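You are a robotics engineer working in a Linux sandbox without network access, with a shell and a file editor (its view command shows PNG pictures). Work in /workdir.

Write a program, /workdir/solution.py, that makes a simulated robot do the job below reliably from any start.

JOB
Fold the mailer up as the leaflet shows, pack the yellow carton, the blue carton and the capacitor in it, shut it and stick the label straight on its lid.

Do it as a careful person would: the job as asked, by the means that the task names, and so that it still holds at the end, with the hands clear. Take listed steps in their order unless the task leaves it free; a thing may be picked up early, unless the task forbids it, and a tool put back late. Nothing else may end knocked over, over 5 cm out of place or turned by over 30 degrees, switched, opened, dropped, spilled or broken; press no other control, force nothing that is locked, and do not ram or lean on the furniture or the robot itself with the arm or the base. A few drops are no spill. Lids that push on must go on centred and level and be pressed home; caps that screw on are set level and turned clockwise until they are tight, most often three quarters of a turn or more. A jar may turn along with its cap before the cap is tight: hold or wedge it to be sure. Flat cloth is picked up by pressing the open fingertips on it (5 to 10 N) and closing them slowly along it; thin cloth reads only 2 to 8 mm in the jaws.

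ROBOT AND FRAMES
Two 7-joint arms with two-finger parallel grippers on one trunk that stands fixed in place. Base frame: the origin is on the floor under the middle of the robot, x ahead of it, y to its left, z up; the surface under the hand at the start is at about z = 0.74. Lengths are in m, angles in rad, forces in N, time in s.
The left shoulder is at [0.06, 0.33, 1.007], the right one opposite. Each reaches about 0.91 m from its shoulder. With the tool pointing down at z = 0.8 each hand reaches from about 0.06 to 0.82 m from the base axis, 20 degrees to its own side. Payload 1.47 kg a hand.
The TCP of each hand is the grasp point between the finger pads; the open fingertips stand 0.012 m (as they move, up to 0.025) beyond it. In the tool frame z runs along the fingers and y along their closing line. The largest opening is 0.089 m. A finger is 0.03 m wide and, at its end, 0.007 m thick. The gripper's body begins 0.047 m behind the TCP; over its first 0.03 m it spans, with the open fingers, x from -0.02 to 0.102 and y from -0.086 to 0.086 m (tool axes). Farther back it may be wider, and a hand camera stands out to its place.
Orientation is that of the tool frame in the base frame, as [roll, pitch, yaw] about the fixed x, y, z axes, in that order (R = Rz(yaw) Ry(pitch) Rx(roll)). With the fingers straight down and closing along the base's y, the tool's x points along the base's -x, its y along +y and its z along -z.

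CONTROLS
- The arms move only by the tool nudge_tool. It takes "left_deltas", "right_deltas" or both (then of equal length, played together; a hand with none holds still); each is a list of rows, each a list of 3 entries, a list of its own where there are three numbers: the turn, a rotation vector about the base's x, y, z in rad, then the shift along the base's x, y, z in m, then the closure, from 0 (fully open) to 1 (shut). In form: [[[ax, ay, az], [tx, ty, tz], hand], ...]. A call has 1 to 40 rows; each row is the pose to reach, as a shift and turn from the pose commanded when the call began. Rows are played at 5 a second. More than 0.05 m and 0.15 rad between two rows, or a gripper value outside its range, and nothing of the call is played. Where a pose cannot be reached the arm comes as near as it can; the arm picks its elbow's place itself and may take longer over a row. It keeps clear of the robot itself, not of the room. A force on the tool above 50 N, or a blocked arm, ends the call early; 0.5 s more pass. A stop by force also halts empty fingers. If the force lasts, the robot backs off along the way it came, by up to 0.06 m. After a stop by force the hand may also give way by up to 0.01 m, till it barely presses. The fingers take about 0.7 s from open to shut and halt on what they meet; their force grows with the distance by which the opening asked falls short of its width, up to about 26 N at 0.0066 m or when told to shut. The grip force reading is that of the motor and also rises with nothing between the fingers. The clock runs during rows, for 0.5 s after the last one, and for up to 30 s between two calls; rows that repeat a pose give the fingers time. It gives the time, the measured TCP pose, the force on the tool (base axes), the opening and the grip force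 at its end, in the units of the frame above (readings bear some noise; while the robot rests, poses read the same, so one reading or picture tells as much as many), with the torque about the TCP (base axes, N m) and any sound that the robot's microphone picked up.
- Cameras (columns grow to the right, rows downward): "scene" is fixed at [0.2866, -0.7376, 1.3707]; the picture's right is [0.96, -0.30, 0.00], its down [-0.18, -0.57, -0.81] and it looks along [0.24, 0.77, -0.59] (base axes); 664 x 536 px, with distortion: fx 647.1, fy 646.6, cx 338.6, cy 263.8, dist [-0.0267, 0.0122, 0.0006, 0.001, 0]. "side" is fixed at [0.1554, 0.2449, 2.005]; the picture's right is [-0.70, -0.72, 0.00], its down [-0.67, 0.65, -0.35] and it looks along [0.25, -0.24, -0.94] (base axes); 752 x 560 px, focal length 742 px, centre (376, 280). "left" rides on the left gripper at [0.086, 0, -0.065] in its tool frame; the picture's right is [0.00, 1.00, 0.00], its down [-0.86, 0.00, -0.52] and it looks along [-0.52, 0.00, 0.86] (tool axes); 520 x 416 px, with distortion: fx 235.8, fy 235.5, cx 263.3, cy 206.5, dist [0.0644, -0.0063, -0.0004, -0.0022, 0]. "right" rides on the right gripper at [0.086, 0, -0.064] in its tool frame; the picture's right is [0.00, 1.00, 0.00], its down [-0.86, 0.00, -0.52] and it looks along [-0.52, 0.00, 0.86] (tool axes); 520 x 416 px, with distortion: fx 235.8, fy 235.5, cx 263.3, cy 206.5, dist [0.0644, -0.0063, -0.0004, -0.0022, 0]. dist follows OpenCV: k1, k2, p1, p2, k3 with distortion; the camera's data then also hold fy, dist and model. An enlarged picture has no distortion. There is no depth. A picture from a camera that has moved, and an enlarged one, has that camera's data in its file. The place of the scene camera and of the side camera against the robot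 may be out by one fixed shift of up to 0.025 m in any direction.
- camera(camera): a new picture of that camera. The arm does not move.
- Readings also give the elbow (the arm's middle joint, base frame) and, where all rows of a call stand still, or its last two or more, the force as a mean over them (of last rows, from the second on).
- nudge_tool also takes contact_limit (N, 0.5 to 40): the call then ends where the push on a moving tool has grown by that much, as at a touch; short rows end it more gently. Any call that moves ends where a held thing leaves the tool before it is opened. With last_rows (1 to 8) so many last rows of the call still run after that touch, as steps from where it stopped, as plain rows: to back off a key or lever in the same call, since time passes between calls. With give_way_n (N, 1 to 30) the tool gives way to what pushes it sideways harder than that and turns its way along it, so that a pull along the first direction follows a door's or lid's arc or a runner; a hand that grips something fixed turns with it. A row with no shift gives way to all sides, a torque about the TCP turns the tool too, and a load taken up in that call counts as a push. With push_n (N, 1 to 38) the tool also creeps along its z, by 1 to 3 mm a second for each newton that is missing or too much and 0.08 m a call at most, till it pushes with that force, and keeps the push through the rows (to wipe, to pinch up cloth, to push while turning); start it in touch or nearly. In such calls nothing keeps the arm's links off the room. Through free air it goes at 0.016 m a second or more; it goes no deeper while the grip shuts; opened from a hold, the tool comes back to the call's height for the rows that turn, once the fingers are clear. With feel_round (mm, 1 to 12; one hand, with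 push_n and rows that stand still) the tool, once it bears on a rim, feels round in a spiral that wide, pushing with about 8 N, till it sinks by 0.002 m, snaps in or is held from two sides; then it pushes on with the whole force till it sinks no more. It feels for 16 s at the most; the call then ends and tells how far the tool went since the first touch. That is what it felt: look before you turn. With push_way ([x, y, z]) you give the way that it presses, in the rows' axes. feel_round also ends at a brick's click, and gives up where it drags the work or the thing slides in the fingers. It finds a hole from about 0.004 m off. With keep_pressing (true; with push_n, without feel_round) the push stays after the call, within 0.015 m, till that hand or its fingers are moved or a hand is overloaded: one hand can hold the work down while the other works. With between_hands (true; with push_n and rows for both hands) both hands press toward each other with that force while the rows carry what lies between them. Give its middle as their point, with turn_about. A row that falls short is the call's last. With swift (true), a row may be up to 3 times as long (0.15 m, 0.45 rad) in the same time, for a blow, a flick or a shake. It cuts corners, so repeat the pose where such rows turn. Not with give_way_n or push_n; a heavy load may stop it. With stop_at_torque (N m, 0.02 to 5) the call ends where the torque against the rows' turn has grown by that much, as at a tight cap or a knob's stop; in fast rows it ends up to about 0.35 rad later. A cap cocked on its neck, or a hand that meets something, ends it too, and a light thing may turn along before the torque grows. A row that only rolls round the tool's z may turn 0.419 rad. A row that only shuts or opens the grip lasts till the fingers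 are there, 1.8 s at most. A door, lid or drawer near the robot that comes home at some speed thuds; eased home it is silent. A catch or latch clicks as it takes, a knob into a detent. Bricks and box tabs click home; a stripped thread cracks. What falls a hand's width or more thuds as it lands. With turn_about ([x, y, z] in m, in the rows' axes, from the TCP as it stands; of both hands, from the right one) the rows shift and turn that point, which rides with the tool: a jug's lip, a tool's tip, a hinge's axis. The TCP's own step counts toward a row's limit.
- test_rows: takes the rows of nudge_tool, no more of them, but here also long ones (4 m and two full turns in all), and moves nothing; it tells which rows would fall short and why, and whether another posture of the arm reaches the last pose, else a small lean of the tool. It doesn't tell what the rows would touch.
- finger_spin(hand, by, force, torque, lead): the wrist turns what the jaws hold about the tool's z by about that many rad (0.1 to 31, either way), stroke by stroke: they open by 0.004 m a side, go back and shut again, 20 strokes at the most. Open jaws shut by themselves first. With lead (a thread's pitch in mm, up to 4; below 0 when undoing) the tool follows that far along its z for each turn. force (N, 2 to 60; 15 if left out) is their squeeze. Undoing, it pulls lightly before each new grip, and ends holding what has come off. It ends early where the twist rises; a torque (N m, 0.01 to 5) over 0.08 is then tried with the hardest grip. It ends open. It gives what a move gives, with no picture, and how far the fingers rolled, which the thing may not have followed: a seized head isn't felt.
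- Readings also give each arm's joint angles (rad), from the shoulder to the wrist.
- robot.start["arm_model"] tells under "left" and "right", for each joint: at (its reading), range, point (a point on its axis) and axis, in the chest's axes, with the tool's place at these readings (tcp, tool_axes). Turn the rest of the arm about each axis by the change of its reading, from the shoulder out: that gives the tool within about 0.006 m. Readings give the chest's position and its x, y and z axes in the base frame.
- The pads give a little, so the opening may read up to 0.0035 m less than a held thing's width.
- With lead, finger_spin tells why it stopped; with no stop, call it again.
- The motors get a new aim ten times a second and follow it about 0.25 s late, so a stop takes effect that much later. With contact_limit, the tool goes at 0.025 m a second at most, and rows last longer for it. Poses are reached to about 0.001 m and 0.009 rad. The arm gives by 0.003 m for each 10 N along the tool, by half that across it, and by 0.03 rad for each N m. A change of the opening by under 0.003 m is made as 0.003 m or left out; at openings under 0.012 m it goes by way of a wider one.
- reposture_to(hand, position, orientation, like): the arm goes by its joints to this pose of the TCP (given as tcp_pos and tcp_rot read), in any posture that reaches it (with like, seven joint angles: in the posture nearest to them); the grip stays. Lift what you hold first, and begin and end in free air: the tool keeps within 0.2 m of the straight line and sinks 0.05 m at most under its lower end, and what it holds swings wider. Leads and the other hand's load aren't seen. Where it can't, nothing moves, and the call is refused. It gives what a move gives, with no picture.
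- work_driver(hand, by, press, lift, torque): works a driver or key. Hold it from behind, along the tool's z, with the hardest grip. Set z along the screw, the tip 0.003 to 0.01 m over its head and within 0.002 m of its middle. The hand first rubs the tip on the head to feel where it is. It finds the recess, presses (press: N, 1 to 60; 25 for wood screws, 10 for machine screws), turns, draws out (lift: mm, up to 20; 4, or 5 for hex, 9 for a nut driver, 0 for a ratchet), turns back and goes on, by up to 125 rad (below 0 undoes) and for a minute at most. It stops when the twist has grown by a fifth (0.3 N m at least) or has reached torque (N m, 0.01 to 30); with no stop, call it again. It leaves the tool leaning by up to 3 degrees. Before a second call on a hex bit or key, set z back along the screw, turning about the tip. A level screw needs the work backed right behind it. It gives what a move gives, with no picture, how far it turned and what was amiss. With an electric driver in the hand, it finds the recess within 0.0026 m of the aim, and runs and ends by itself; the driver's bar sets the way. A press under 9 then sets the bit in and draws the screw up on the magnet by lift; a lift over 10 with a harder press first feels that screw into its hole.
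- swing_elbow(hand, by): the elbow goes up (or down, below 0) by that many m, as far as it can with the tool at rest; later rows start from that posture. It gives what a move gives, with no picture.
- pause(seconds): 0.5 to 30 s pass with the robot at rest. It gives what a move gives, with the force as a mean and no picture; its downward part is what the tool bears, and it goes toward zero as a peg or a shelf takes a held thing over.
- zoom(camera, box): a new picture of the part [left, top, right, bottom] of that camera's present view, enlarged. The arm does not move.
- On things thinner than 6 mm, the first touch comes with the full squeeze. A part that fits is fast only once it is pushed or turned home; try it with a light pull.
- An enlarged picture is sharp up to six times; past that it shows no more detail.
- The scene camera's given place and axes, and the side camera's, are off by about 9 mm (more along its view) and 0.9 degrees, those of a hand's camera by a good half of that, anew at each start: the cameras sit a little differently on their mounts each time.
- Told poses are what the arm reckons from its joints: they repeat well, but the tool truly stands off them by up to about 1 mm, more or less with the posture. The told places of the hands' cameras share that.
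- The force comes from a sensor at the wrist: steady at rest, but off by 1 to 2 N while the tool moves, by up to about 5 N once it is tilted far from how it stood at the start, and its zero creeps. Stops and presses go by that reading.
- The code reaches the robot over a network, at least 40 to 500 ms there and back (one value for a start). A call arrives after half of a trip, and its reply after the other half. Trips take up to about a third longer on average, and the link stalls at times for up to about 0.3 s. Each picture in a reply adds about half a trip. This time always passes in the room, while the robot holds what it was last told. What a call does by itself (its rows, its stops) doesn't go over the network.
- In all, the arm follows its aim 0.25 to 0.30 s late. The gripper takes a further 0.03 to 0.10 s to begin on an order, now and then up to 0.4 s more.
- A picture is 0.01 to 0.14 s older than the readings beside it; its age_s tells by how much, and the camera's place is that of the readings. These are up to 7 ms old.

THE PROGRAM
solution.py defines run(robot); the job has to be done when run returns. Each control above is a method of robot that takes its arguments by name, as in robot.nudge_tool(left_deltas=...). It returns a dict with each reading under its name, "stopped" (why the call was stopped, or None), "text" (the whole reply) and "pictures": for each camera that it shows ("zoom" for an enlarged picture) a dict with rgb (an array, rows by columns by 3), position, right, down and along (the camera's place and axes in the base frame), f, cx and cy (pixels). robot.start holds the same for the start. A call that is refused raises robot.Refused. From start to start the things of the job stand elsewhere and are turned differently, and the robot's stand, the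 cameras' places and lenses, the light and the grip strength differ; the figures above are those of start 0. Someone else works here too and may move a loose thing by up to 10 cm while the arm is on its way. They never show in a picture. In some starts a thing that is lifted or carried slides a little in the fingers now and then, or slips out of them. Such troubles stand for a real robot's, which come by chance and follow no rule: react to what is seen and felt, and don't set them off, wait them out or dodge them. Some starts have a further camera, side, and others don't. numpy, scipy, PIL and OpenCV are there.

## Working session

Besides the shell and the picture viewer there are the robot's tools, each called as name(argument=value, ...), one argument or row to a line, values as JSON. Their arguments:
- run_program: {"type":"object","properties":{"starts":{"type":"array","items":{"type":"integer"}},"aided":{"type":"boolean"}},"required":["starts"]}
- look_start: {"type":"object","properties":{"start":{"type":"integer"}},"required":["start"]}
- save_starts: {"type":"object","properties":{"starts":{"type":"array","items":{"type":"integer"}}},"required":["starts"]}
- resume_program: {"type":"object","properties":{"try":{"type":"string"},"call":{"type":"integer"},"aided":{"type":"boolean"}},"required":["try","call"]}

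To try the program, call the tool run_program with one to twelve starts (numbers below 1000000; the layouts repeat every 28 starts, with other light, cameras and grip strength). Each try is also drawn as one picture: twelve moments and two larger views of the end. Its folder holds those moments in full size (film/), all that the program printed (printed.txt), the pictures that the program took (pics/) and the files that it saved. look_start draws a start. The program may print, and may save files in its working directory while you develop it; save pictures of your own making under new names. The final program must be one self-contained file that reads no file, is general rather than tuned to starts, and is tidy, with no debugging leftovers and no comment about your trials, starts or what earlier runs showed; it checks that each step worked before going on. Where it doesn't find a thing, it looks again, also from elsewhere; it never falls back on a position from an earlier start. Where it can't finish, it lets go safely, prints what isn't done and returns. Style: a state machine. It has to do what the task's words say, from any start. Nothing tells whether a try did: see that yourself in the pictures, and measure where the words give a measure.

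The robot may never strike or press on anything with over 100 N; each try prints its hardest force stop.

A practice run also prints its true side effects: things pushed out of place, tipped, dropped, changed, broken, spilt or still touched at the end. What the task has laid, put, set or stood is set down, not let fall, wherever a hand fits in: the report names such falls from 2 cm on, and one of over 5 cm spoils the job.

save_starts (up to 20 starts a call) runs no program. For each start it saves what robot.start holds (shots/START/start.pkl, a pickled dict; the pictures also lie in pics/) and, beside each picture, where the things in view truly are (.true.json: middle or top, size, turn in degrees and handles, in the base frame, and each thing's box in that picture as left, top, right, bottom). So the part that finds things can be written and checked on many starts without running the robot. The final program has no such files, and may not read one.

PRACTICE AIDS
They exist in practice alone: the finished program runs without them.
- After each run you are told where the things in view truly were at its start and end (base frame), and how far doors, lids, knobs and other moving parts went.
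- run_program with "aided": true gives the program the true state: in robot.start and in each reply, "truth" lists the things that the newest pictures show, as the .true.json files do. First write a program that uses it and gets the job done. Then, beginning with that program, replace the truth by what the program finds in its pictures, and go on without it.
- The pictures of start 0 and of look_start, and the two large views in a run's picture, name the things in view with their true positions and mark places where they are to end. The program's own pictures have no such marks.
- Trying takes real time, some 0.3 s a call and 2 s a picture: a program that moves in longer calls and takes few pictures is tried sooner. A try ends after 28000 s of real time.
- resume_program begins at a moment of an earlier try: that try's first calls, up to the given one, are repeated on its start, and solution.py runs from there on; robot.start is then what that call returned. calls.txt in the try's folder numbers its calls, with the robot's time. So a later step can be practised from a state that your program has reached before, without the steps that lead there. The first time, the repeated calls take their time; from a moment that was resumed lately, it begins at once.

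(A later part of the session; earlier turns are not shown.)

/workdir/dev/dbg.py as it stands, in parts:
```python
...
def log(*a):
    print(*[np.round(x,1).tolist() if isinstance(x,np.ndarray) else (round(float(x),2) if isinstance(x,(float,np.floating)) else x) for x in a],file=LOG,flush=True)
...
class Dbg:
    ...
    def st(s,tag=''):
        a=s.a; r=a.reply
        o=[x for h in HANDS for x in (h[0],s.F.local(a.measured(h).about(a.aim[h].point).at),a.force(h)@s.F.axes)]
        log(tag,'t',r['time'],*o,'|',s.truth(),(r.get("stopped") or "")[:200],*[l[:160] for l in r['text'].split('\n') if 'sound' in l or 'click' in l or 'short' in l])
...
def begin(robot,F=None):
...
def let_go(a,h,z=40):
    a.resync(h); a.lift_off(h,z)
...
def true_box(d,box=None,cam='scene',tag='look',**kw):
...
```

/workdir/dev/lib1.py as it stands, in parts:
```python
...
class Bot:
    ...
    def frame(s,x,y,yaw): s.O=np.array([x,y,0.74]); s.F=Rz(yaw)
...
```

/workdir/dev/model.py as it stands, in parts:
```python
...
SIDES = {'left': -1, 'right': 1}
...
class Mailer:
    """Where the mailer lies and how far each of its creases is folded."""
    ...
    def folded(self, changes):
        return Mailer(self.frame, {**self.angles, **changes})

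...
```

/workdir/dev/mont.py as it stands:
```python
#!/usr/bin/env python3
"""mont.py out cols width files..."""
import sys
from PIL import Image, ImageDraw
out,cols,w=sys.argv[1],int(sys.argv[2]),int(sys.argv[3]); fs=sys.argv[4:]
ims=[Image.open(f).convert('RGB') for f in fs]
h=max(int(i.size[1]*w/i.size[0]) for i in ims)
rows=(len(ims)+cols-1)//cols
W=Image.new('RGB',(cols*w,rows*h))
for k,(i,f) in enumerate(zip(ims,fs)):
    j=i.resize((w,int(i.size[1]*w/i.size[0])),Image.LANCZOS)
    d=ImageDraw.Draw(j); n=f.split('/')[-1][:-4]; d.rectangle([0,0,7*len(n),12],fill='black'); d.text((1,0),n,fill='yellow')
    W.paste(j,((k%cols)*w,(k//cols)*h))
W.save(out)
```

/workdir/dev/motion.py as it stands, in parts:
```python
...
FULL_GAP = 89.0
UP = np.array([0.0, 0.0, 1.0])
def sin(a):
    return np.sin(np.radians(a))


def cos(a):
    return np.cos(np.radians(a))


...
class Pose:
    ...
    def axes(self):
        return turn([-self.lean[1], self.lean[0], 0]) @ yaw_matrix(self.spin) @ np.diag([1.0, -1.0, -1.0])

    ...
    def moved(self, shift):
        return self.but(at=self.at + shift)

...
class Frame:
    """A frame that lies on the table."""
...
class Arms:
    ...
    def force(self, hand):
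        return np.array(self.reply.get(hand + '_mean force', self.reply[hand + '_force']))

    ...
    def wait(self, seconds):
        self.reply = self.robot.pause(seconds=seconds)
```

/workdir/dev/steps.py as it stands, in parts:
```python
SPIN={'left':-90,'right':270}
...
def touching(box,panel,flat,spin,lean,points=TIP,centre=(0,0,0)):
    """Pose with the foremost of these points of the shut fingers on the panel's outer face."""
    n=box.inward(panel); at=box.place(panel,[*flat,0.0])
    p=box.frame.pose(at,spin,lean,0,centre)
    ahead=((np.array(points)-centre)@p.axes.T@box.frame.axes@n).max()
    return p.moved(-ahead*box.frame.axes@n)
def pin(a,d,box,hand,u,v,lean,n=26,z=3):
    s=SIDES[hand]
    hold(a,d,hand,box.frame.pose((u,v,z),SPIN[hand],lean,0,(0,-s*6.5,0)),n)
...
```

```bash
cd /workdir; cat dev/dbg.py dev/steps.py dev/mk.sh dev/show.sh dev/pics.py; sed -n '/^def run/,$p' solution.py
```

```text
# ---------------- debugging aids
from PIL import Image
import pickle
LOG=open('log.txt','w')
def log(*a):
    print(*[np.round(x,1).tolist() if isinstance(x,np.ndarray) else (round(float(x),2) if isinstance(x,(float,np.floating)) else x) for x in a],file=LOG,flush=True)
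SHORT={'front wall':'F','back wall':'B','lid':'lid','tuck flap':'tuck','front ear':'fe','back ear':'be','outer wall':'out','wall top':'top','inner wall':'in','lid wing':'wing'}
class Dbg:
    def __init__(s,arms,F=None): s.a=arms; s.F=F; s.n=0; s.cams={}; s.T={}; s.take(arms.reply)
    def take(s,z):
        for t in z.get('truth',[]): s.T[t['name']]=t
    def true_frame(s):
        s.take(s.a.reply); m=s.T['mailer']; return Frame(1000*m['centre'][0],1000*m['centre'][1],m['yaw'])
    def truth(s,z=None):
        z=z or s.a.reply; s.take(z); o=[]
        for t in z.get('truth',[]):
            if 'now' in t:
                n=t['name'][7:]; p=''
                if n.startswith('left '): p,n='L',n[5:]
                if n.startswith('right '): p,n='R',n[6:]
                if abs(t['now'])>0.5: o.append('%s%s=%.0f'%(p,SHORT.get(n,n),t['now']))
            elif t['name']=='mailer': o.append('M%s y%.0f t%.0f'%(s.F.local(1000*np.array(t['centre'])).round(0).astype(int).tolist(),wrap(t['yaw']-s.F.yaw),t['tilt']))
        return ' '.join(o)
    def st(s,tag=''):
        a=s.a; r=a.reply
        o=[x for h in HANDS for x in (h[0],s.F.local(a.measured(h).about(a.aim[h].point).at),a.force(h)@s.F.axes)]
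        log(tag,'t',r['time'],*o,'|',s.truth(),(r.get("stopped") or "")[:200],*[l[:160] for l in r['text'].split('\n') if 'sound' in l or 'click' in l or 'short' in l])
    def snap(s,tag='',cam='scene',at=(0,0,40),r=200):
        R=s.a.robot
        if cam in HANDS: z=R.camera(camera=cam)
        else:
            if cam not in s.cams: s.cams[cam]=R.camera(camera=cam)['pictures'][cam]
            c=s.cams[cam]
            d=s.F.world(at)/1000-c['position']; zz=d@c['along']
            u,v=c['cx']+c['f']*(d@c['right'])/zz, c['cy']+c['f']*(d@c['down'])/zz; w=c['f']*r/1000/zz; H,W=c['rgb'].shape[:2]
            z=R.zoom(camera=cam,box=[max(0,u-w),max(0,v-w*H/W),min(W,u+w),min(H,v+w*H/W)])
        s.n+=1
        Image.fromarray(list(z['pictures'].values())[0]['rgb']).save('s%02d_%s.png'%(s.n,tag))
        if 'truth' in z: log('   snap',tag,s.truth(z))
        return z
def begin(robot,F=None):
    a=Arms(robot); d=Dbg(a,F)
    if F is None:
        if 'mailer' not in d.T: d.take(robot.camera(camera='scene'))
        d.F=d.true_frame()
    def go(tag=None,left=None,right=None,**kw):
        r=a.move({h:p for h,p in (('left',left),('right',right)) if p is not None},**kw)
        if tag is not None or r: d.st(tag or '')
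        return r
    return a,d,go
def hold(a,d,h,pose,n=30):
    a.move({h:[pose.moved(UP*40),pose.moved(UP*1.5)]})
    sh=np.array([60,330 if h=='left' else -330,0])-pose.at*[1,1,0]
    a.move({h:a.aim[h].moved(unit(sh)*0.3*n)},step=1.2,dwell=6,push_n=n,push_way=[0,0,-1],keep_pressing=True); d.st('hold')
def let_go(a,h,z=40):
    a.resync(h); a.lift_off(h,z)
NAMES={'front wall':'front','back wall':'back','tuck flap':'tuck','outer wall':'outer','wall top':'top','inner wall':'inner','lid wing':'wing'}
def true_name(n):
    n=n[7:]
    for k,v in NAMES.items(): n=n.replace(k,v)
    return n
def true_box(d,box=None,cam='scene',tag='look',**kw):
    z=d.snap(tag,cam=cam,**kw)
    ang=dict(box.angles) if box else {}
    T={t['name']:t for t in z['truth']}
    if 'mailer' not in T:
        z2=d.a.robot.camera(camera='scene'); T.update({t['name']:t for t in z2['truth']})
    for n,t in T.items():
        if 'now' in t: ang[true_name(n)]=t['now']
    m=T['mailer']; c=1000*np.array(m['centre']); yaw=m['yaw']
    P=[];Q=[]
    b=Mailer(Frame(c[0],c[1],yaw),ang)
    for n,t in T.items():
        if 'pivot' in t and true_name(n) in ('left outer','right outer','front','back','left top','right top','left inner','right inner') and m['tilt']<1:
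            n=true_name(n); P.append(b.place(n,[*PANELS[n][1],1.5])[:2]); Q.append(1000*np.array(t['pivot'][:2]))
    if len(P)>=3:
        P=np.array(P+[[0,0]]);Q=np.array(Q+[c[:2]]); p=P-P.mean(0); q=Q-Q.mean(0)
        y=np.degrees(np.arctan2((p[:,0]*q[:,1]-p[:,1]*q[:,0]).sum(),(p*q).sum())); o=Q.mean(0)-yaw_matrix(y)[:2,:2]@P.mean(0)
        if abs(wrap(y-yaw))<0.8 and np.linalg.norm(o-c[:2])<1.2: b.frame=Frame(*o,y)
    d.F=b.frame
    return b

SPIN={'left':-90,'right':270}
TIP=[(x,y,0) for x in (-15,15) for y in (-6.5,6.5)]
def touching(box,panel,flat,spin,lean,points=TIP,centre=(0,0,0)):
    """Pose with the foremost of these points of the shut fingers on the panel's outer face."""
    n=box.inward(panel); at=box.place(panel,[*flat,0.0])
    p=box.frame.pose(at,spin,lean,0,centre)
    ahead=((np.array(points)-centre)@p.axes.T@box.frame.axes@n).max()
    return p.moved(-ahead*box.frame.axes@n)
def pin(a,d,box,hand,u,v,lean,n=26,z=3):
    s=SIDES[hand]
    hold(a,d,hand,box.frame.pose((u,v,z),SPIN[hand],lean,0,(0,-s*6.5,0)),n)
def edge_lift(a,go,box,hand,u,hinge_v,length,top,lean,overlap=6.0):
    P=box.frame.pose; s=SIDES[hand]
    def E(al,ov,dz=0): return P((u,hinge_v-(length-ov)*cos(al),(length-ov)*sin(al)+dz+.3),SPIN[hand],lean,0,(-15,-s*6.5,0))
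    ov=lambda p:overlap*(1-.6*sin(p)**2)
    go('free',**{hand:[E(0,-6,90),E(0,-6,6),E(0,-6)]},dwell=1)
    go('edge',**{hand:E(0,overlap)},step=4,dwell=1)
    go('lift',**{hand:[E(p,ov(p)) for p in [2]+list(range(5,top+1,5))]},dwell=1)
    return E,ov
def lid_push(box,back,lid=10,r=175,u=70):
    b=box.folded({'back':back,'lid':lid,'tuck':2})
    return touching(b,'tuck',(u,51.6+r),270,(45,-5),[(15,6.5,0),(15,-6.5,0),(15,9,-22)],(15,9,-22))
def ear_push(box,side,end,angle):
    s=SIDES[side]; e=-1 if end=='front' else 1; name=f'{side} {end} ear'
    if end=='back': lean=(s*np.interp(angle,[45,100,150],[50,30,15]),np.interp(angle,[20,100,150],[0,-12,-15]))
    else: lean=(s*np.interp(angle,[0,100,150],[20,22,15]),0)
    return touching(box.folded({name:angle}),name,(s*(EAR_U+34),e*(HALF_V+10)),SPIN[side],lean)
#!/bin/bash
cd /workdir; cat dev/motion.py dev/model.py dev/dbg.py dev/steps.py - > solution.py
#!/bin/bash
cd /workdir; rm -f v/a.png; d=${RUN:-$(ls -d runs/* | tail -1)}; echo $d; tail -n ${3:-80} $d/log.txt; ls $d/s[0-9]*.png >/dev/null 2>&1 && python3 dev/mont.py v/a.png ${1:-4} ${2:-450} $d/s[0-9]*.png; date
import json, numpy as np, cv2
from PIL import Image
def load(path):
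    path=path[:-4] if path.endswith('.png') else path
    j=json.load(open(path+'.json')); j['rgb']=np.array(Image.open(path+'.png').convert('RGB'))
    for k in ('position','right','down','along'): j[k]=np.array(j[k])
    return j
def run(robot):
    a,d,go=begin(robot,Frame(514.8,-3,-89.43)); box=Mailer(d.F)
    pin(a,d,box,'left',-15,88,(-20,0))
    E,ov=edge_lift(a,go,box,'right',25,51.6,162.2,40,(10,0),5.5)
    go('off',right=[E(p,ov(p)) for p in (32,24,16)]+[E(16,-8),E(16,-8,90)],dwell=1)
    let_go(a,'left',50)
    pin(a,d,box,'left',-15,0,(-20,0))
    box=true_box(d,box); P=box.frame.pose
    E,ov=edge_lift(a,go,box,'right',30,-51.6,59,75,(15,0),6.5)
    go('off',right=[E(75,-5),E(75,-5,30)],dwell=1)
    S=lambda b,lid=10,**k: lid_push(box,b,lid,**k)
    go('under',right=[P((150,-50,150),270),S(30,0,u=160),S(30,0,u=110),S(7,0,u=110),S(7,0)],dwell=1)
    go('lid',right=[S(b,min(b/3,10)) for b in range(15,80,10)],dwell=1)
    go('back',right=[S(65,8),S(50,4),S(35,0),S(22,0)],dwell=1)
    let_go(a,'left',80)
    pin(a,d,box,'left',-165,0,(-15,0))
    box=true_box(d,box,at=(0,50,50)); P=box.frame.pose
    go('over',right=[S(b,min((b-20)/5,10)) for b in list(range(25,140,10))+[143]],dwell=1)
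    box=true_box(d,box,at=(0,0,50)); a.wait(6); d.st('waited')
    go('back',right=[S(b,(b-80)/8) for b in range(135,70,-10)]+[S(75,0,u=160)],dwell=1)
    box=true_box(d,box,at=(0,0,50)); P=box.frame.pose
    W=lambda al: touching(box.folded({'front':al}),'front',(-30,-51.6-44),270,(10,-15),centre=(-15,0,0))
    go('front',right=[P((200,0,160),270),P((100,-120,130),270),W(20).moved([-25,0,80]),W(20).moved([-25,0,5])],dwell=1)
    go('over',right=[W(b) for b in list(range(35,140,10))+[146]],dwell=1)
    box=true_box(d,box,at=(0,0,50)); a.wait(6); d.st('waited')
    go('back',right=[W(b) for b in range(135,60,-10)]+[W(65).moved([-10,0,100])],dwell=1)
    box=true_box(d,box,at=(0,0,50))
    go(right=P((200,-50,160),270))
    let_go(a,'left',120)
    pin(a,d,box,'left',-30,-5,(-20,-6))
    box=true_box(d,box,at=(0,0,50))
```

```bash
cd /workdir; cat runs/025_start24/log.txt | head -20; cat runs/024_start24/log.txt | head -20
cat >> dev/steps.py <<'EOF'
def pad_lift(a,go,box,hand,hinge,way,length,spin,top,push=8.0,tilt=4.0,tag=''):
    P=box.frame.pose; way=np.array([*way,0.0]); hinge=np.array([*hinge,0.0])
    near=np.sign(P((0,0,0),spin).axes[:,1]@box.frame.axes@way)
    def E(al,ov,dz=0): return P(hinge+way*(length-ov)*cos(al)+UP*((length-ov)*sin(al)+dz),spin,way[:2]*tilt,FULL_GAP,(0,near*44.4,0))
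    go(None,**{hand:[E(0,-8,100),E(0,-8,8)]},dwell=1)
    f0=a.force(hand)
    ov=push/1.3
    go(tag+'edge',**{hand:[E(0,-6,-.3),E(0,ov,-.3)]},step=4,dwell=2)
    log('  df',(a.force(hand)-f0)@box.frame.axes)
    O=lambda p:ov*(1-.6*sin(p)**2)
    go(tag+'lift1',**{hand:[E(0,ov,1.5),E(0,ov,3),E(0,ov,5),E(np.degrees(8/length),ov)]},dwell=2)
    log('  df',(a.force(hand)-f0)@box.frame.axes)
    go(tag+'lift',**{hand:[E(p,O(p)) for p in range(10,top+1,5)]},dwell=2)
    log('  df',(a.force(hand)-f0)@box.frame.axes)
    return E,O
EOF
dev/mk.sh <<'EOF'
def run(robot):
    a,d,go=begin(robot,Frame(514.8,-3,-89.43)); box=Mailer(d.F)
    pin(a,d,box,'right',30,85,(20,0))
    E,O=pad_lift(a,go,box,'left',(-40,51.6),(0,-1),162.2,180,45,7)
    box2=true_box(d,box,at=(0,0,40)); d.F=box.frame
    if box2.angles['back']<15: return
    go('off',left=[E(p,O(p)) for p in (37,29,22)]+[E(22,-10),E(22,-10,70)],dwell=1)
    pin(a,d,box,'left',-50,0,(-20,0))
    let_go(a,'right',80)
    box=true_box(d,box); P=box.frame.pose
    E,O=pad_lift(a,go,box,'right',(45,-51.6),(0,-1),59,0,75,9)
    box=true_box(d,box)
EOF
```

```text
hold t 44.9 l [-14.7, 88.4, 1.1] [-0.7, -3.6, 25.5] r [261.4, -95.8, 249.9] [-0.0, 0.0, 0.0] | M[1, -1, 2] y-1 t0 
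free t 48.4 l [-14.7, 88.5, 1.1] [-0.4, -3.6, 25.4] r [25.0, -116.1, 1.2] [0.1, -0.1, 0.1] | M[1, -1, 2] y-1 t0 
edge t 49.9 l [-14.7, 88.5, 1.1] [-0.3, -3.1, 25.0] r [25.5, -109.6, 0.2] [0.7, -8.1, 3.4] | M[1, 0, 1] y-1 t0 
lift t 52.6 l [-14.5, 89.2, 1.1] [0.1, -2.1, 25.8] r [25.7, -69.2, 102.4] [-0.0, -0.1, 0.0] | M[2, 0, 2] y0 t0 
off t 55.1 l [-14.5, 89.3, 1.1] [0.2, -2.1, 25.7] r [26.0, -112.2, 137.4] [0.1, -0.0, 0.0] | M[2, 0, 2] y0 t0 
hold t 61.5 l [-15.2, 0.6, 1.1] [-0.0, -1.2, 25.5] r [25.6, -112.0, 137.3] [-0.0, -0.0, 0.1] | M[0, -3, 1] y0 t0 
   snap look M[0, -3, 1] y0 t0
free t 64.3 l [-15.7, 3.1, 1.1] [-0.3, -1.5, 26.0] r [30.4, -116.4, 0.6] [-0.3, 0.3, 0.3] | M[0, 0, 1] y0 t0 
edge t 66.0 l [-15.7, 3.1, 1.1] [0.1, -1.1, 25.5] r [30.6, -109.5, -0.8] [1.7, -9.4, 3.2] | M[0, 0, 1] y0 t0 
lift t 70.1 l [-15.7, 3.3, 1.1] [-0.1, -1.1, 25.7] r [30.3, -65.5, 55.2] [0.0, 0.1, 0.0] | M[0, 1, 1] y0 t0 
off t 71.5 l [-15.7, 3.3, 1.1] [-0.1, -1.0, 25.7] r [30.4, -67.7, 92.2] [-0.1, 0.1, 0.2] | M[0, 1, 1] y0 t0 
under t 76.6 l [-15.9, 3.5, 1.1] [-0.3, -1.1, 25.7] r [75.5, 227.7, 25.3] [7.0, -0.2, 6.1] | M[0, 1, 1] y0 t0 
lid t 79.9 l [-16.0, 3.5, 1.1] [-0.1, -1.3, 26.1] r [69.5, 79.5, 174.0] [0.0, 0.5, 0.5] | M[0, 1, 1] y1 t0 
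back t 82.2 l [-16.0, 3.5, 1.1] [0.2, -1.4, 25.7] r [70.5, 215.7, 66.4] [-0.3, 0.7, 0.5] | M[0, 1, 1] y1 t0 
hold t 89.1 l [-165.1, -0.2, 1.4] [2.8, -0.2, 25.3] r [70.2, 215.6, 66.4] [-0.1, 0.6, 0.4] | M[-2, -1, 2] y1 t0 Ltop=-1 Lin=1 
   snap look M[-2, -1, 2] y1 t0 Ltop=-1 Lin=1
over t 93.2 l [-163.4, 4.1, 1.3] [2.6, -0.4, 25.8] r [70.1, -87.4, 112.1] [-0.1, 0.7, 0.6] | M[-1, 0, 2] y0 t0 Ltop=-1 Lin=1 
   snap look M[-1, 0, 2] y0 t0 Ltop=-1 Lin=1
waited t 100.3 l [-163.1, 3.9, 1.3] [2.6, -0.4, 25.8] r [70.6, -86.6, 112.3] [-0.1, 0.7, 0.5] | M[0, 0, 2] y0 t0 Ltop=-1 Lin=1 
back t 103.4 l [-163.1, 3.9, 1.3] [2.5, -0.5, 26.2] r [160.1, 99.0, 170.9] [-0.4, 0.8, 0.3] | M[0, 0, 2] y0 t0 Ltop=-1 Lin=1 
hold t 44.7 l [-0.2, 88.6, 3.0] [-1.1, -1.9, 24.5] r [261.2, -96.0, 249.9] [0.0, -0.0, -0.0] | M[1, -1, 2] y0 t0 
   snap hold M[1, -1, 2] y0 t0
free t 49.2 l [-0.4, 88.6, 2.9] [-1.2, -1.8, 24.2] r [25.7, -116.4, 0.8] [-0.1, -0.0, 0.0] | M[1, -1, 2] y0 t0 
edge t 50.9 l [-0.4, 88.9, 2.9] [-0.5, -0.3, 24.4] r [24.9, -110.1, 0.3] [0.5, -11.0, 4.8] | M[1, 0, 2] y0 t0 
ph20 t 52.8 l [-0.5, 89.3, 2.9] [-0.5, 0.9, 23.7] r [25.7, -100.3, 52.3] [1.7, -9.5, 1.5] | M[2, 2, 15] y0 t16 B=16 F=8 Lout=2 
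ph40 t 54.5 l [-0.7, 89.8, 2.9] [-0.5, 2.0, 23.6] r [25.5, -72.0, 103.1] [2.1, -8.3, 4.8] | M[2, 11, 32] y0 t36 B=36 F=9 Lout=3 
   snap a M[2, 11, 32] y0 t36 B=36 F=9 Lout=3
off t 57.4 l [-0.8, 89.8, 2.8] [-1.6, 0.4, 25.5] r [25.0, -111.8, 137.1] [-0.2, -0.2, -0.1] | M[2, 2, 13] y0 t13 B=13 F=1 Lout=3 Rout=3 
hold t 64.3 l [0.5, -0.2, 2.9] [-0.9, -1.2, 24.4] r [25.0, -112.1, 137.2] [-0.1, -0.1, 0.2] | M[-1, -6, 1] y0 t0 B=12 F=1 
   snap b M[-1, -6, 1] y0 t0 B=12 F=1
under t 69.9 l [0.2, -0.2, 2.8] [-1.4, -1.1, 24.0] r [70.5, 225.3, 25.0] [0.4, 0.6, 2.7] | M[-1, -6, 1] y0 t0 B=12 F=1 
   snap c M[-1, -6, 1] y0 t0 B=12 F=1
s25 t 71.9 l [0.2, -0.2, 2.7] [-1.5, -1.2, 24.1] r [70.6, 210.6, 73.8] [1.5, 0.4, -0.1] | M[-1, -6, 1] y0 t0 B=22 F=1 lid=4 
s45 t 73.5 l [0.1, -0.1, 2.7] [-1.6, -1.2, 24.0] r [70.6, 175.7, 123.5] [1.7, 1.3, 0.1] | M[-1, -6, 1] y0 t0 B=36 tuck=1 F=1 lid=10 
s65 t 75.0 l [0.1, -0.1, 2.7] [-1.5, -1.2, 24.0] r [69.3, 125.9, 158.5] [0.5, 1.5, 0.6] | M[-1, -6, 1] y0 t0 B=56 tuck=2 F=1 lid=10 
s85 t 76.5 l [0.1, -0.1, 2.7] [-1.6, -1.1, 24.0] r [70.1, 67.2, 174.3] [0.2, 1.3, 0.9] | M[-1, -6, 1] y0 t0 B=77 tuck=2 F=1 lid=10 
   snap d M[-1, -6, 1] y0 t0 B=77 tuck=2 F=1 lid=10
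back t 79.9 l [0.1, -0.1, 2.7] [-1.9, -1.4, 24.5] r [159.9, 195.2, 100.8] [0.2, 0.5, 0.2] | M[-1, -6, 1] y0 t0 B=34 F=1 lid=1 
   snap e M[-1, -6, 1] y0 t0 B=34 F=1 lid=1
front t 84.9 l [0.2, 0.0, 2.6] [-1.9, -1.2, 24.4] r [62.1, -116.5, -0.1] [-0.2, 0.3, 0.0] | M[-1, -6, 1] y0 t0 B=34 F=1 lid=1 
```

resume_program(
  try="021_start24",
  call=27,
  aided=true,
)

```text
start 24: the program ran to its end; ended at 95 s after 19 calls; force stops 0; side effects: sp box is still touched; picture: runs/026_start24/film.png
truly, at the start (base frame, m): mailer middle [0.459, -0.003, 0.741], turned -90.0 degrees; yellow carton middle [0.593, 0.233, 0.749], turned 115.0 degrees; mailer inside top [0.463, -0.003, 0.743], turned -90.0 degrees; blue carton middle [0.627, 0.369, 0.748], turned -101.0 degrees; capacitor middle [0.706, 0.151, 0.749], turned 141.0 degrees; label middle [0.548, -0.341, 0.816], turned -77.0 degrees; mailer left inner wall middle [0.457, 0.177, 0.741], turned to -0.0 degrees (shut 90.0, open 0.0); mailer left wall top middle [0.458, 0.145, 0.741], turned to -0.0 degrees (shut 90.0, open 0.0); mailer left outer wall middle [0.458, 0.112, 0.741], turned to -0.0 degrees (shut 90.0, open 0.0); mailer right front ear middle [0.38, -0.109, 0.741], turned to -0.0 degrees (shut 90.0, open 0.0); mailer left front ear middle [0.378, 0.101, 0.741], turned to -0.0 degrees (shut 90.0, open 0.0); mailer right outer wall middle [0.459, -0.119, 0.741], turned to -0.0 degrees (shut 90.0, open 0.0); mailer front wall middle [0.378, -0.004, 0.741], turned to -0.0 degrees (shut 90.0, open 0.0); mailer right wall top middle [0.459, -0.152, 0.741], turned to -0.0 degrees (shut 90.0, open 0.0); mailer left back ear middle [0.537, 0.102, 0.741], turned to 0.0 degrees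 (shut 90.0, open 0.0); mailer right inner wall middle [0.46, -0.184, 0.741], turned to -0.0 degrees (shut 90.0, open 0.0)
truly, at the end (base frame, m): mailer middle [0.517, -0.003, 0.741], turned -89.0 degrees; yellow carton middle [0.593, 0.233, 0.749], turned 115.0 degrees; mailer inside top [0.521, -0.003, 0.743], turned -89.0 degrees; blue carton middle [0.627, 0.369, 0.748], turned -101.0 degrees; capacitor middle [0.706, 0.151, 0.749], turned 141.0 degrees; label middle [0.548, -0.341, 0.816], turned -77.0 degrees; mailer left outer wall middle [0.516, 0.112, 0.742], turned to 0.8 degrees (shut 90.0, open 0.0); mailer left front ear middle [0.436, 0.1, 0.742], turned to 0.3 degrees (shut 90.0, open 0.0); mailer left wall top middle [0.515, 0.145, 0.742], turned to -0.0 degrees (shut 90.0, open 0.0); mailer left back ear middle [0.595, 0.103, 0.745], turned to 0.1 degrees (shut 90.0, open 0.0); mailer front wall middle [0.437, -0.005, 0.741], turned to 0.0 degrees (shut 90.0, open 0.0); mailer back wall middle [0.598, -0.002, 0.745], turned to 6.4 degrees (shut 90.0, open 0.0); mailer right outer wall middle [0.519, -0.119, 0.742], turned to 0.8 degrees (shut 90.0, open 0.0); mailer right front ear middle [0.439, -0.109, 0.742], turned to 0.2 degrees (shut 90.0, open 0.0); mailer right wall top middle [0.519, -0.152, 0.742], turned to 0.0 degrees (shut 90.0, open 0.0); mailer left inner wall middle [0.515, 0.177, 0.743], turned to -0.0 degrees (shut 90.0, open 0.0)
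truly, parts that move: mailer left inner wall turns from 90 (shut) to 0 (open) degrees: -0 at the start, -0 to -0 on the way, -0 at the end; mailer left wall top turns from 90 (shut) to 0 (open) degrees: -0 at the start, -0 to -0 on the way, -0 at the end; mailer left outer wall turns from 90 (shut) to 0 (open) degrees: -0 at the start, -0 to 2.4 on the way, 0.8 at the end; mailer right front ear turns from 90 (shut) to 0 (open) degrees: -0 at the start, -0 to 0.3 on the way, 0.2 at the end; mailer left front ear turns from 90 (shut) to 0 (open) degrees: -0 at the start, -0 to 0.3 on the way, 0.3 at the end; mailer right outer wall turns from 90 (shut) to 0 (open) degrees: -0 at the start, -0 to 3.3 on the way, 0.8 at the end; mailer front wall turns from 90 (shut) to 0 (open) degrees: -0 at the start, -0 to 7.5 on the way, 0 at the end; mailer right wall top turns from 90 (shut) to 0 (open) degrees: -0 at the start, -0 to -0 on the way, 0 at the end
```

```bash
cd /workdir; dev/show.sh 3 500
```

```text
runs/026_start24
hold t 44.7 l [-299.5, -3.9, 250.2] [0.0, -0.1, -0.1] r [30.5, 85.9, 0.7] [0.8, -1.2, 25.4] | M[1, -1, 2] y0 t0 
edge t 55.5 l [-39.8, -110.0, 0.9] [-0.5, -8.0, 4.0] r [30.5, 86.0, 0.7] [0.8, -1.1, 25.6] | M[1, -1, 2] y0 t0 
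  df [-0.4, -7.9, 4.0]
lift1 t 57.4 l [-40.6, -109.2, 5.6] [-0.7, -6.8, -0.0] r [30.5, 86.4, 0.7] [0.6, -1.1, 25.7] | M[1, 0, 3] y-1 t2 B=2 
  df [-0.6, -6.7, -0.0]
lift t 60.1 l [-40.1, -62.5, 113.3] [-1.6, -4.9, 2.6] r [30.6, 87.2, 0.5] [0.2, 0.5, 25.0] | M[0, 14, 35] y-1 t41 B=41 F=8 Rout=3 Lout=2 
  df [-1.5, -4.8, 2.6]
   snap look M[0, 14, 35] y-1 t41 B=41 F=8 Rout=3 Lout=2
off t 63.1 l [-39.4, -107.9, 135.3] [-0.0, -0.1, 0.0] r [30.6, 87.2, 0.4] [0.4, 0.4, 24.9] | M[1, 3, 15] y-1 t15 B=15 Rout=3 F=1 
hold t 75.0 l [-50.4, 0.0, 1.0] [0.9, 0.2, 25.8] r [30.6, 87.2, 0.4] [0.9, 0.0, 26.2] | M[1, 1, 1] y-1 t0 Lout=1 F=1 Rout=1 
   snap look M[1, 1, 1] y-1 t0 Lout=1 B=6 F=1
edge t 89.0 l [-51.2, -0.5, 0.8] [0.5, -0.5, 26.9] r [44.4, -108.8, 0.2] [0.4, -8.5, 4.0] | M[-1, 0, 1] y-0 t0 F=1 Lout=1 Rout=1 B=6 
  df [0.5, -8.5, 3.9]
lift1 t 90.9 l [-51.2, -0.1, 0.8] [0.8, -0.1, 26.7] r [44.9, -107.4, 4.8] [-0.5, -6.4, -0.8] | M[-1, 1, 1] y1 t0 F=5 Lout=1 Rout=1 B=6 
  df [-0.4, -6.4, -0.9]
lift t 94.8 l [-51.1, 0.1, 0.8] [0.8, 0.2, 26.7] r [44.2, -66.3, 54.3] [-0.2, 0.1, 0.2] | M[-1, 1, 1] y1 t0 Lout=1 B=6 Rout=1 
  df [-0.1, 0.1, 0.1]
   snap look M[-1, 1, 1] y1 t0 Lout=1 B=6 Rout=1
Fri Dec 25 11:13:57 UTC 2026
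```

```bash
cd /workdir
cat >> dev/steps.py <<'EOF'
def lid_push(box,hand,back,lid=10,r=175,u=70):
    s=SIDES[hand]; b=box.folded({'back':back,'lid':lid,'tuck':2})
    return touching(b,'tuck',(s*u,51.6+r),SPIN[hand],(s*45,-5),[(15,6.5,0),(15,-6.5,0),(15,s*9,-22)],(15,s*9,-22))
EOF
dev/mk.sh <<'EOF'
def run(robot):
    a,d,go=begin(robot,Frame(514.8,-3,-89.43)); box=Mailer(d.F); P=box.frame.pose
    pin(a,d,box,'right',30,85,(20,0))
    E,O=pad_lift(a,go,box,'left',(-40,51.6),(0,-1),162.2,180,45,7)
    R=lambda th,r=42,dv=0: P((-40,-51.6-r*cos(th)+dv,r*sin(th)),180,(0,-45),FULL_GAP,(0,-44.4,0))
    go('off',left=[E(p,O(p)) for p in (37,29,22)]+[E(22,-14),R(25,dv=-35),R(12,dv=-25),R(12)],dwell=1)
    box2=true_box(d,box,at=(0,0,40)); d.F=box.frame
    if box2.angles['back']<10: return
    let_go(a,'right',40); d.st('let go')
    pin(a,d,box,'right',50,-5,(20,-8))
    box=true_box(d,box); P=box.frame.pose
    go('front',left=[R(t) for t in range(20,71,10)],dwell=1)
    go('back',left=[R(t) for t in (55,40)]+[R(40,dv=-30),P((-150,-130,150),180,(0,-10),0)],dwell=1)
    S=lambda b,lid=10,**k: lid_push(box,'left',b,lid,**k)
    go('under',left=[P((-150,-130,150),-90),S(40,0,u=160),S(25,0,u=110),S(8,0,u=110),S(8,0)],dwell=1)
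    box=true_box(d,box,at=(0,50,50))
    go('lid',left=[S(b,min(b/3,10)) for b in range(15,96,10)],dwell=1)
    box=true_box(d,box,at=(0,50,50))
    go('back',left=[S(85,8),S(70,4),S(55,0),S(35,0)],dwell=1)
    let_go(a,'right',80)
    pin(a,d,box,'right',165,0,(15,0))
    box=true_box(d,box,at=(0,50,50)); P=box.frame.pose
    go('over',left=[S(b,min((b-35)/5,10)) for b in list(range(35,140,10))+[143]],dwell=1)
    box=true_box(d,box,at=(0,0,50)); a.wait(6); d.st('waited')
    go('back',left=[S(b,(b-80)/8) for b in range(135,70,-10)]+[S(70,0,u=160)],dwell=1)
    box=true_box(d,box,at=(0,0,50)); P=box.frame.pose
    W=lambda al: touching(box.folded({'front':al}),'front',(30,-51.6-44),-90,(-10,-15),centre=(-15,0,0))
    go('front',left=[P((-200,0,160),-90),P((-100,-120,130),-90),W(20).moved([-25,0,80]),W(20).moved([-25,0,5])],dwell=1)
    go('over',left=[W(b) for b in list(range(35,140,10))+[146]],dwell=1)
    box=true_box(d,box,at=(0,0,50)); a.wait(6); d.st('waited')
    go('back',left=[W(b) for b in range(135,60,-10)]+[W(65).moved([-10,0,100])],dwell=1)
    box=true_box(d,box,at=(0,0,50))
    go(left=P((-200,-50,160),-90))
    let_go(a,'right',120)
    box=true_box(d,box,at=(0,0,50))
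EOF
```

```text
(no output)
```

resume_program(
  try="021_start24",
  call=27,
  aided=true,
)

```text
start 24: the program ran to its end; ended at 141 s after 39 calls; force stops 0; side effects: none; picture: runs/027_start24/film.png
truly, at the start (base frame, m): mailer middle [0.459, -0.003, 0.741], turned -90.0 degrees; yellow carton middle [0.593, 0.233, 0.749], turned 115.0 degrees; mailer inside top [0.463, -0.003, 0.743], turned -90.0 degrees; blue carton middle [0.627, 0.369, 0.748], turned -101.0 degrees; capacitor middle [0.706, 0.151, 0.749], turned 141.0 degrees; label middle [0.548, -0.341, 0.816], turned -77.0 degrees; mailer left inner wall middle [0.457, 0.177, 0.741], turned to -0.0 degrees (shut 90.0, open 0.0); mailer left wall top middle [0.458, 0.145, 0.741], turned to -0.0 degrees (shut 90.0, open 0.0); mailer left outer wall middle [0.458, 0.112, 0.741], turned to -0.0 degrees (shut 90.0, open 0.0); mailer right front ear middle [0.38, -0.109, 0.741], turned to -0.0 degrees (shut 90.0, open 0.0); mailer left front ear middle [0.378, 0.101, 0.741], turned to -0.0 degrees (shut 90.0, open 0.0); mailer right outer wall middle [0.459, -0.119, 0.741], turned to -0.0 degrees (shut 90.0, open 0.0); mailer front wall middle [0.378, -0.004, 0.741], turned to -0.0 degrees (shut 90.0, open 0.0); mailer right wall top middle [0.459, -0.152, 0.741], turned to -0.0 degrees (shut 90.0, open 0.0); mailer left back ear middle [0.537, 0.102, 0.741], turned to 0.0 degrees (shut 90.0, open 0.0); mailer right inner wall middle [0.46, -0.184, 0.741], turned to -0.0 degrees (shut 90.0, open 0.0)
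truly, at the end (base frame, m): mailer middle [0.505, -0.014, 0.742], turned -89.0 degrees; yellow carton middle [0.593, 0.233, 0.749], turned 115.0 degrees; mailer inside top [0.509, -0.014, 0.743], turned -89.0 degrees; blue carton middle [0.627, 0.369, 0.748], turned -101.0 degrees; capacitor middle [0.706, 0.151, 0.749], turned 141.0 degrees; label middle [0.548, -0.341, 0.816], turned -77.0 degrees; mailer right lid wing middle [0.575, -0.109, 0.849], turned to 0.3 degrees (shut 90.0, open 0.0); mailer right front ear middle [0.451, -0.12, 0.769], turned to -1.0 degrees (shut 90.0, open 0.0); mailer right wall top middle [0.507, -0.162, 0.742], turned to -0.2 degrees (shut 90.0, open 0.0); mailer right back ear middle [0.564, -0.118, 0.769], turned to -1.0 degrees (shut 90.0, open 0.0); mailer right inner wall middle [0.507, -0.194, 0.742], turned to 0.3 degrees (shut 90.0, open 0.0); mailer right outer wall middle [0.506, -0.13, 0.742], turned to -0.0 degrees (shut 90.0, open 0.0); mailer left lid wing middle [0.573, 0.083, 0.849], turned to 0.1 degrees (shut 90.0, open 0.0); mailer lid middle [0.574, -0.013, 0.849], turned to 5.9 degrees (shut 90.0, open 0.0); mailer left front ear middle [0.448, 0.09, 0.769], turned to -1.0 degrees (shut 90.0, open 0.0); mailer tuck flap middle [0.581, -0.013, 0.924], turned to 1.2 degrees (shut 90.0, open 0.0)
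truly, parts that move: mailer left inner wall turns from 90 (shut) to 0 (open) degrees: -0 at the start, -0 to -0 on the way, -0 at the end; mailer left wall top turns from 90 (shut) to 0 (open) degrees: -0 at the start, -0 to -0 on the way, -0 at the end; mailer left outer wall turns from 90 (shut) to 0 (open) degrees: -0 at the start, -0 to 2.9 on the way, 0.2 at the end; mailer right front ear turns from 90 (shut) to 0 (open) degrees: -0 at the start, -6.7 to 0.3 on the way, -1 at the end; mailer left front ear turns from 90 (shut) to 0 (open) degrees: -0 at the start, -6.7 to 0.3 on the way, -1 at the end; mailer right outer wall turns from 90 (shut) to 0 (open) degrees: -0 at the start, -0.4 to 3.3 on the way, -0 at the end; mailer front wall turns from 90 (shut) to 0 (open) degrees: -0 at the start, -0 to 139.7 on the way, 82 at the end; mailer right wall top turns from 90 (shut) to 0 (open) degrees: -0 at the start, -1.1 to -0 on the way, -0.2 at the end
```

```bash
cd /workdir; dev/show.sh 4 420
```

```text
runs/027_start24
hold t 44.7 l [-299.5, -3.8, 249.8] [-0.0, -0.0, -0.1] r [29.9, 85.9, 0.3] [1.0, -2.0, 25.7] | M[1, -1, 2] y0 t0 
edge t 55.5 l [-39.9, -110.1, 0.6] [-0.3, -8.1, 4.6] r [29.8, 85.9, 0.3] [0.9, -1.1, 25.7] | M[1, -1, 2] y0 t0 
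  df [-0.3, -8.1, 4.5]
lift1 t 57.4 l [-40.4, -109.4, 5.9] [-0.7, -6.5, -0.2] r [29.9, 86.3, 0.3] [0.8, -1.1, 25.6] | M[1, 0, 3] y-1 t2 B=2 
  df [-0.7, -6.5, -0.3]
lift t 60.2 l [-40.4, -62.7, 113.2] [-2.3, -5.7, 3.4] r [30.2, 87.1, 0.7] [-0.2, 1.0, 24.6] | M[1, 13, 36] y-1 t41 B=41 F=8 Rout=3 Lout=2 
  df [-2.3, -5.7, 3.3]
off t 64.6 l [-39.6, -92.3, 9.6] [-0.2, 0.3, 0.8] r [30.3, 87.2, 0.5] [-0.2, 0.3, 26.2] | M[1, 3, 15] y-1 t16 B=16 F=1 Lout=3 Rout=3 
   snap look M[1, 3, 15] y-1 t16 B=16 F=1 Lout=3 Rout=3
let go t 66.7 l [-39.6, -92.1, 9.3] [-0.4, 0.6, 0.7] r [34.1, 79.1, 19.8] [0.0, 0.0, 0.1] | M[8, -6, 15] y2 t15 B=15 F=1 Lout=1 Rout=1 
hold t 71.7 l [-39.5, -92.2, 8.6] [-0.1, -0.6, -2.7] r [48.9, -4.3, 2.8] [-2.5, 2.4, 25.7] | M[7, -4, 1] y0 t0 F=25 Rout=1 B=15 
   snap look M[7, -4, 1] y0 t0 F=25 Rout=1 B=15
front t 74.3 l [-40.3, -67.4, 39.4] [-0.9, -2.9, -2.8] r [41.9, -0.7, 2.8] [-2.5, 2.7, 25.7] | M[0, 0, 1] y0 t0 F=68 Rout=1 B=15 
back t 76.8 l [-149.9, -130.0, 150.6] [-0.1, 0.1, -0.2] r [41.9, -0.7, 2.8] [-2.2, 2.4, 26.0] | M[0, 0, 1] y0 t0 Rout=1 F=32 B=15 
under t 89.4 l [-69.8, 225.1, 25.1] [0.7, -0.8, -0.3] r [42.2, -1.0, 2.8] [-1.4, 2.0, 26.4] | M[0, 0, 1] y0 t0 Rout=1 F=32 B=15 
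   snap look M[0, 0, 1] y0 t0 Rout=1 F=32 B=15
lid t 93.0 l [-71.2, 24.7, 175.6] [1.9, 4.7, 1.5] r [41.6, -1.9, 2.9] [-0.8, -0.9, 26.9] | M[0, -2, 1] y1 t0 B=94 Rout=1 tuck=1 F=32 lid=8 
   snap look M[0, -2, 1] y1 t0 B=94 Rout=1 tuck=1 F=32 lid=8
back t 95.8 l [-70.1, 195.5, 101.8] [0.9, -0.3, -0.1] r [41.9, -0.9, 2.7] [-1.2, 0.4, 27.0] | M[0, 0, 1] y0 t0 Rout=1 F=32 tuck=1 B=42 lid=1 
hold t 102.5 l [-70.5, 195.6, 102.0] [0.9, -0.8, -0.2] r [164.7, 0.3, 1.2] [-1.3, 0.0, 25.4] | M[3, -3, 2] y0 t0 Rtop=-1 Rin=1 tuck=1 lid=1 
   snap look M[3, -3, 2] y0 t0 Rtop=-1 Rin=1 tuck=1 lid=1
over t 106.3 l [-71.0, -88.2, 112.6] [1.0, 0.8, 0.8] r [162.3, 3.5, 1.1] [-1.1, -0.3, 26.6] | M[0, 0, 2] y0 t0 Rtop=-1 Rin=1 Rbe=-2 tuck=1 lid=18 
   snap look M[0, 0, 2] y0 t0 Rtop=-1 Rin=1 Rbe=-3 tuck=1 lid=18
waited t 113.4 l [-71.0, -88.2, 112.8] [0.8, -0.4, 1.2] r [162.3, 3.5, 1.1] [-1.1, -0.3, 26.8] | M[0, 0, 2] y0 t0 Rtop=-1 Rin=1 Rbe=-4 tuck=1 lid=17 
back t 116.6 l [-160.3, 113.2, 166.2] [0.9, -0.6, -0.2] r [162.3, 3.5, 1.1] [-1.3, -0.2, 26.5] | M[0, 0, 2] y0 t0 Rtop=-1 Rin=1 Rbe=-1 Lbe=-1 B=80 
   snap look M[0, 0, 2] y0 t0 Rtop=-1 Rin=1 Rbe=-1 Lbe=-1 B=80
front t 122.3 l [29.5, -117.9, 20.4] [0.0, 0.0, 0.0] r [162.4, 3.6, 1.2] [-1.4, 0.2, 24.5] | M[0, 0, 2] y-0 t0 Rtop=-1 Rin=1 F=32 Rbe=-1 B=80 
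over t 125.7 l [30.9, -19.1, 31.1] [-2.6, -6.2, 5.5] r [162.4, 3.8, 1.2] [-1.1, 1.6, 25.6] | M[0, 1, 1] y-1 t0 Rtop=-1 Rin=1 F=138 Rfe=-3 Rbe=-1 B=79 lid=6 Lfe=-3 
   snap look M[0, 1, 1] y-1 t0 Rtop=-1 Rin=1 F=139 Rfe=-4 Rbe=-1 B=79 lid=6 Lfe=-4
waited t 132.8 l [31.1, -18.9, 30.5] [-1.6, -4.9, 4.1] r [162.2, 4.1, 1.2] [-1.2, 1.6, 25.8] | M[0, 1, 1] y-0 t0 Rtop=-1 Rin=1 F=140 Rfe=-7 Rbe=-1 B=79 lid=6 Lfe=-7 
back t 135.9 l [29.4, -81.2, 140.9] [0.0, 0.0, -0.2] r [162.1, 4.1, 1.1] [-0.8, 1.3, 26.1] | M[0, 1, 2] y-0 t0 Rtop=-1 Rin=1 Rbe=-1 Rfe=-1 F=82 B=79 lid=6 
   snap look M[0, 1, 2] y-0 t0 Rtop=-1 Rin=1 Rbe=-1 Rfe=-1 F=82 B=79 lid=6
   snap look M[1, -3, 2] y-0 t0 Rfe=-1 Rbe=-1 lid=6 Lfe=-1 tuck=1
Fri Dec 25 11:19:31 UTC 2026
```

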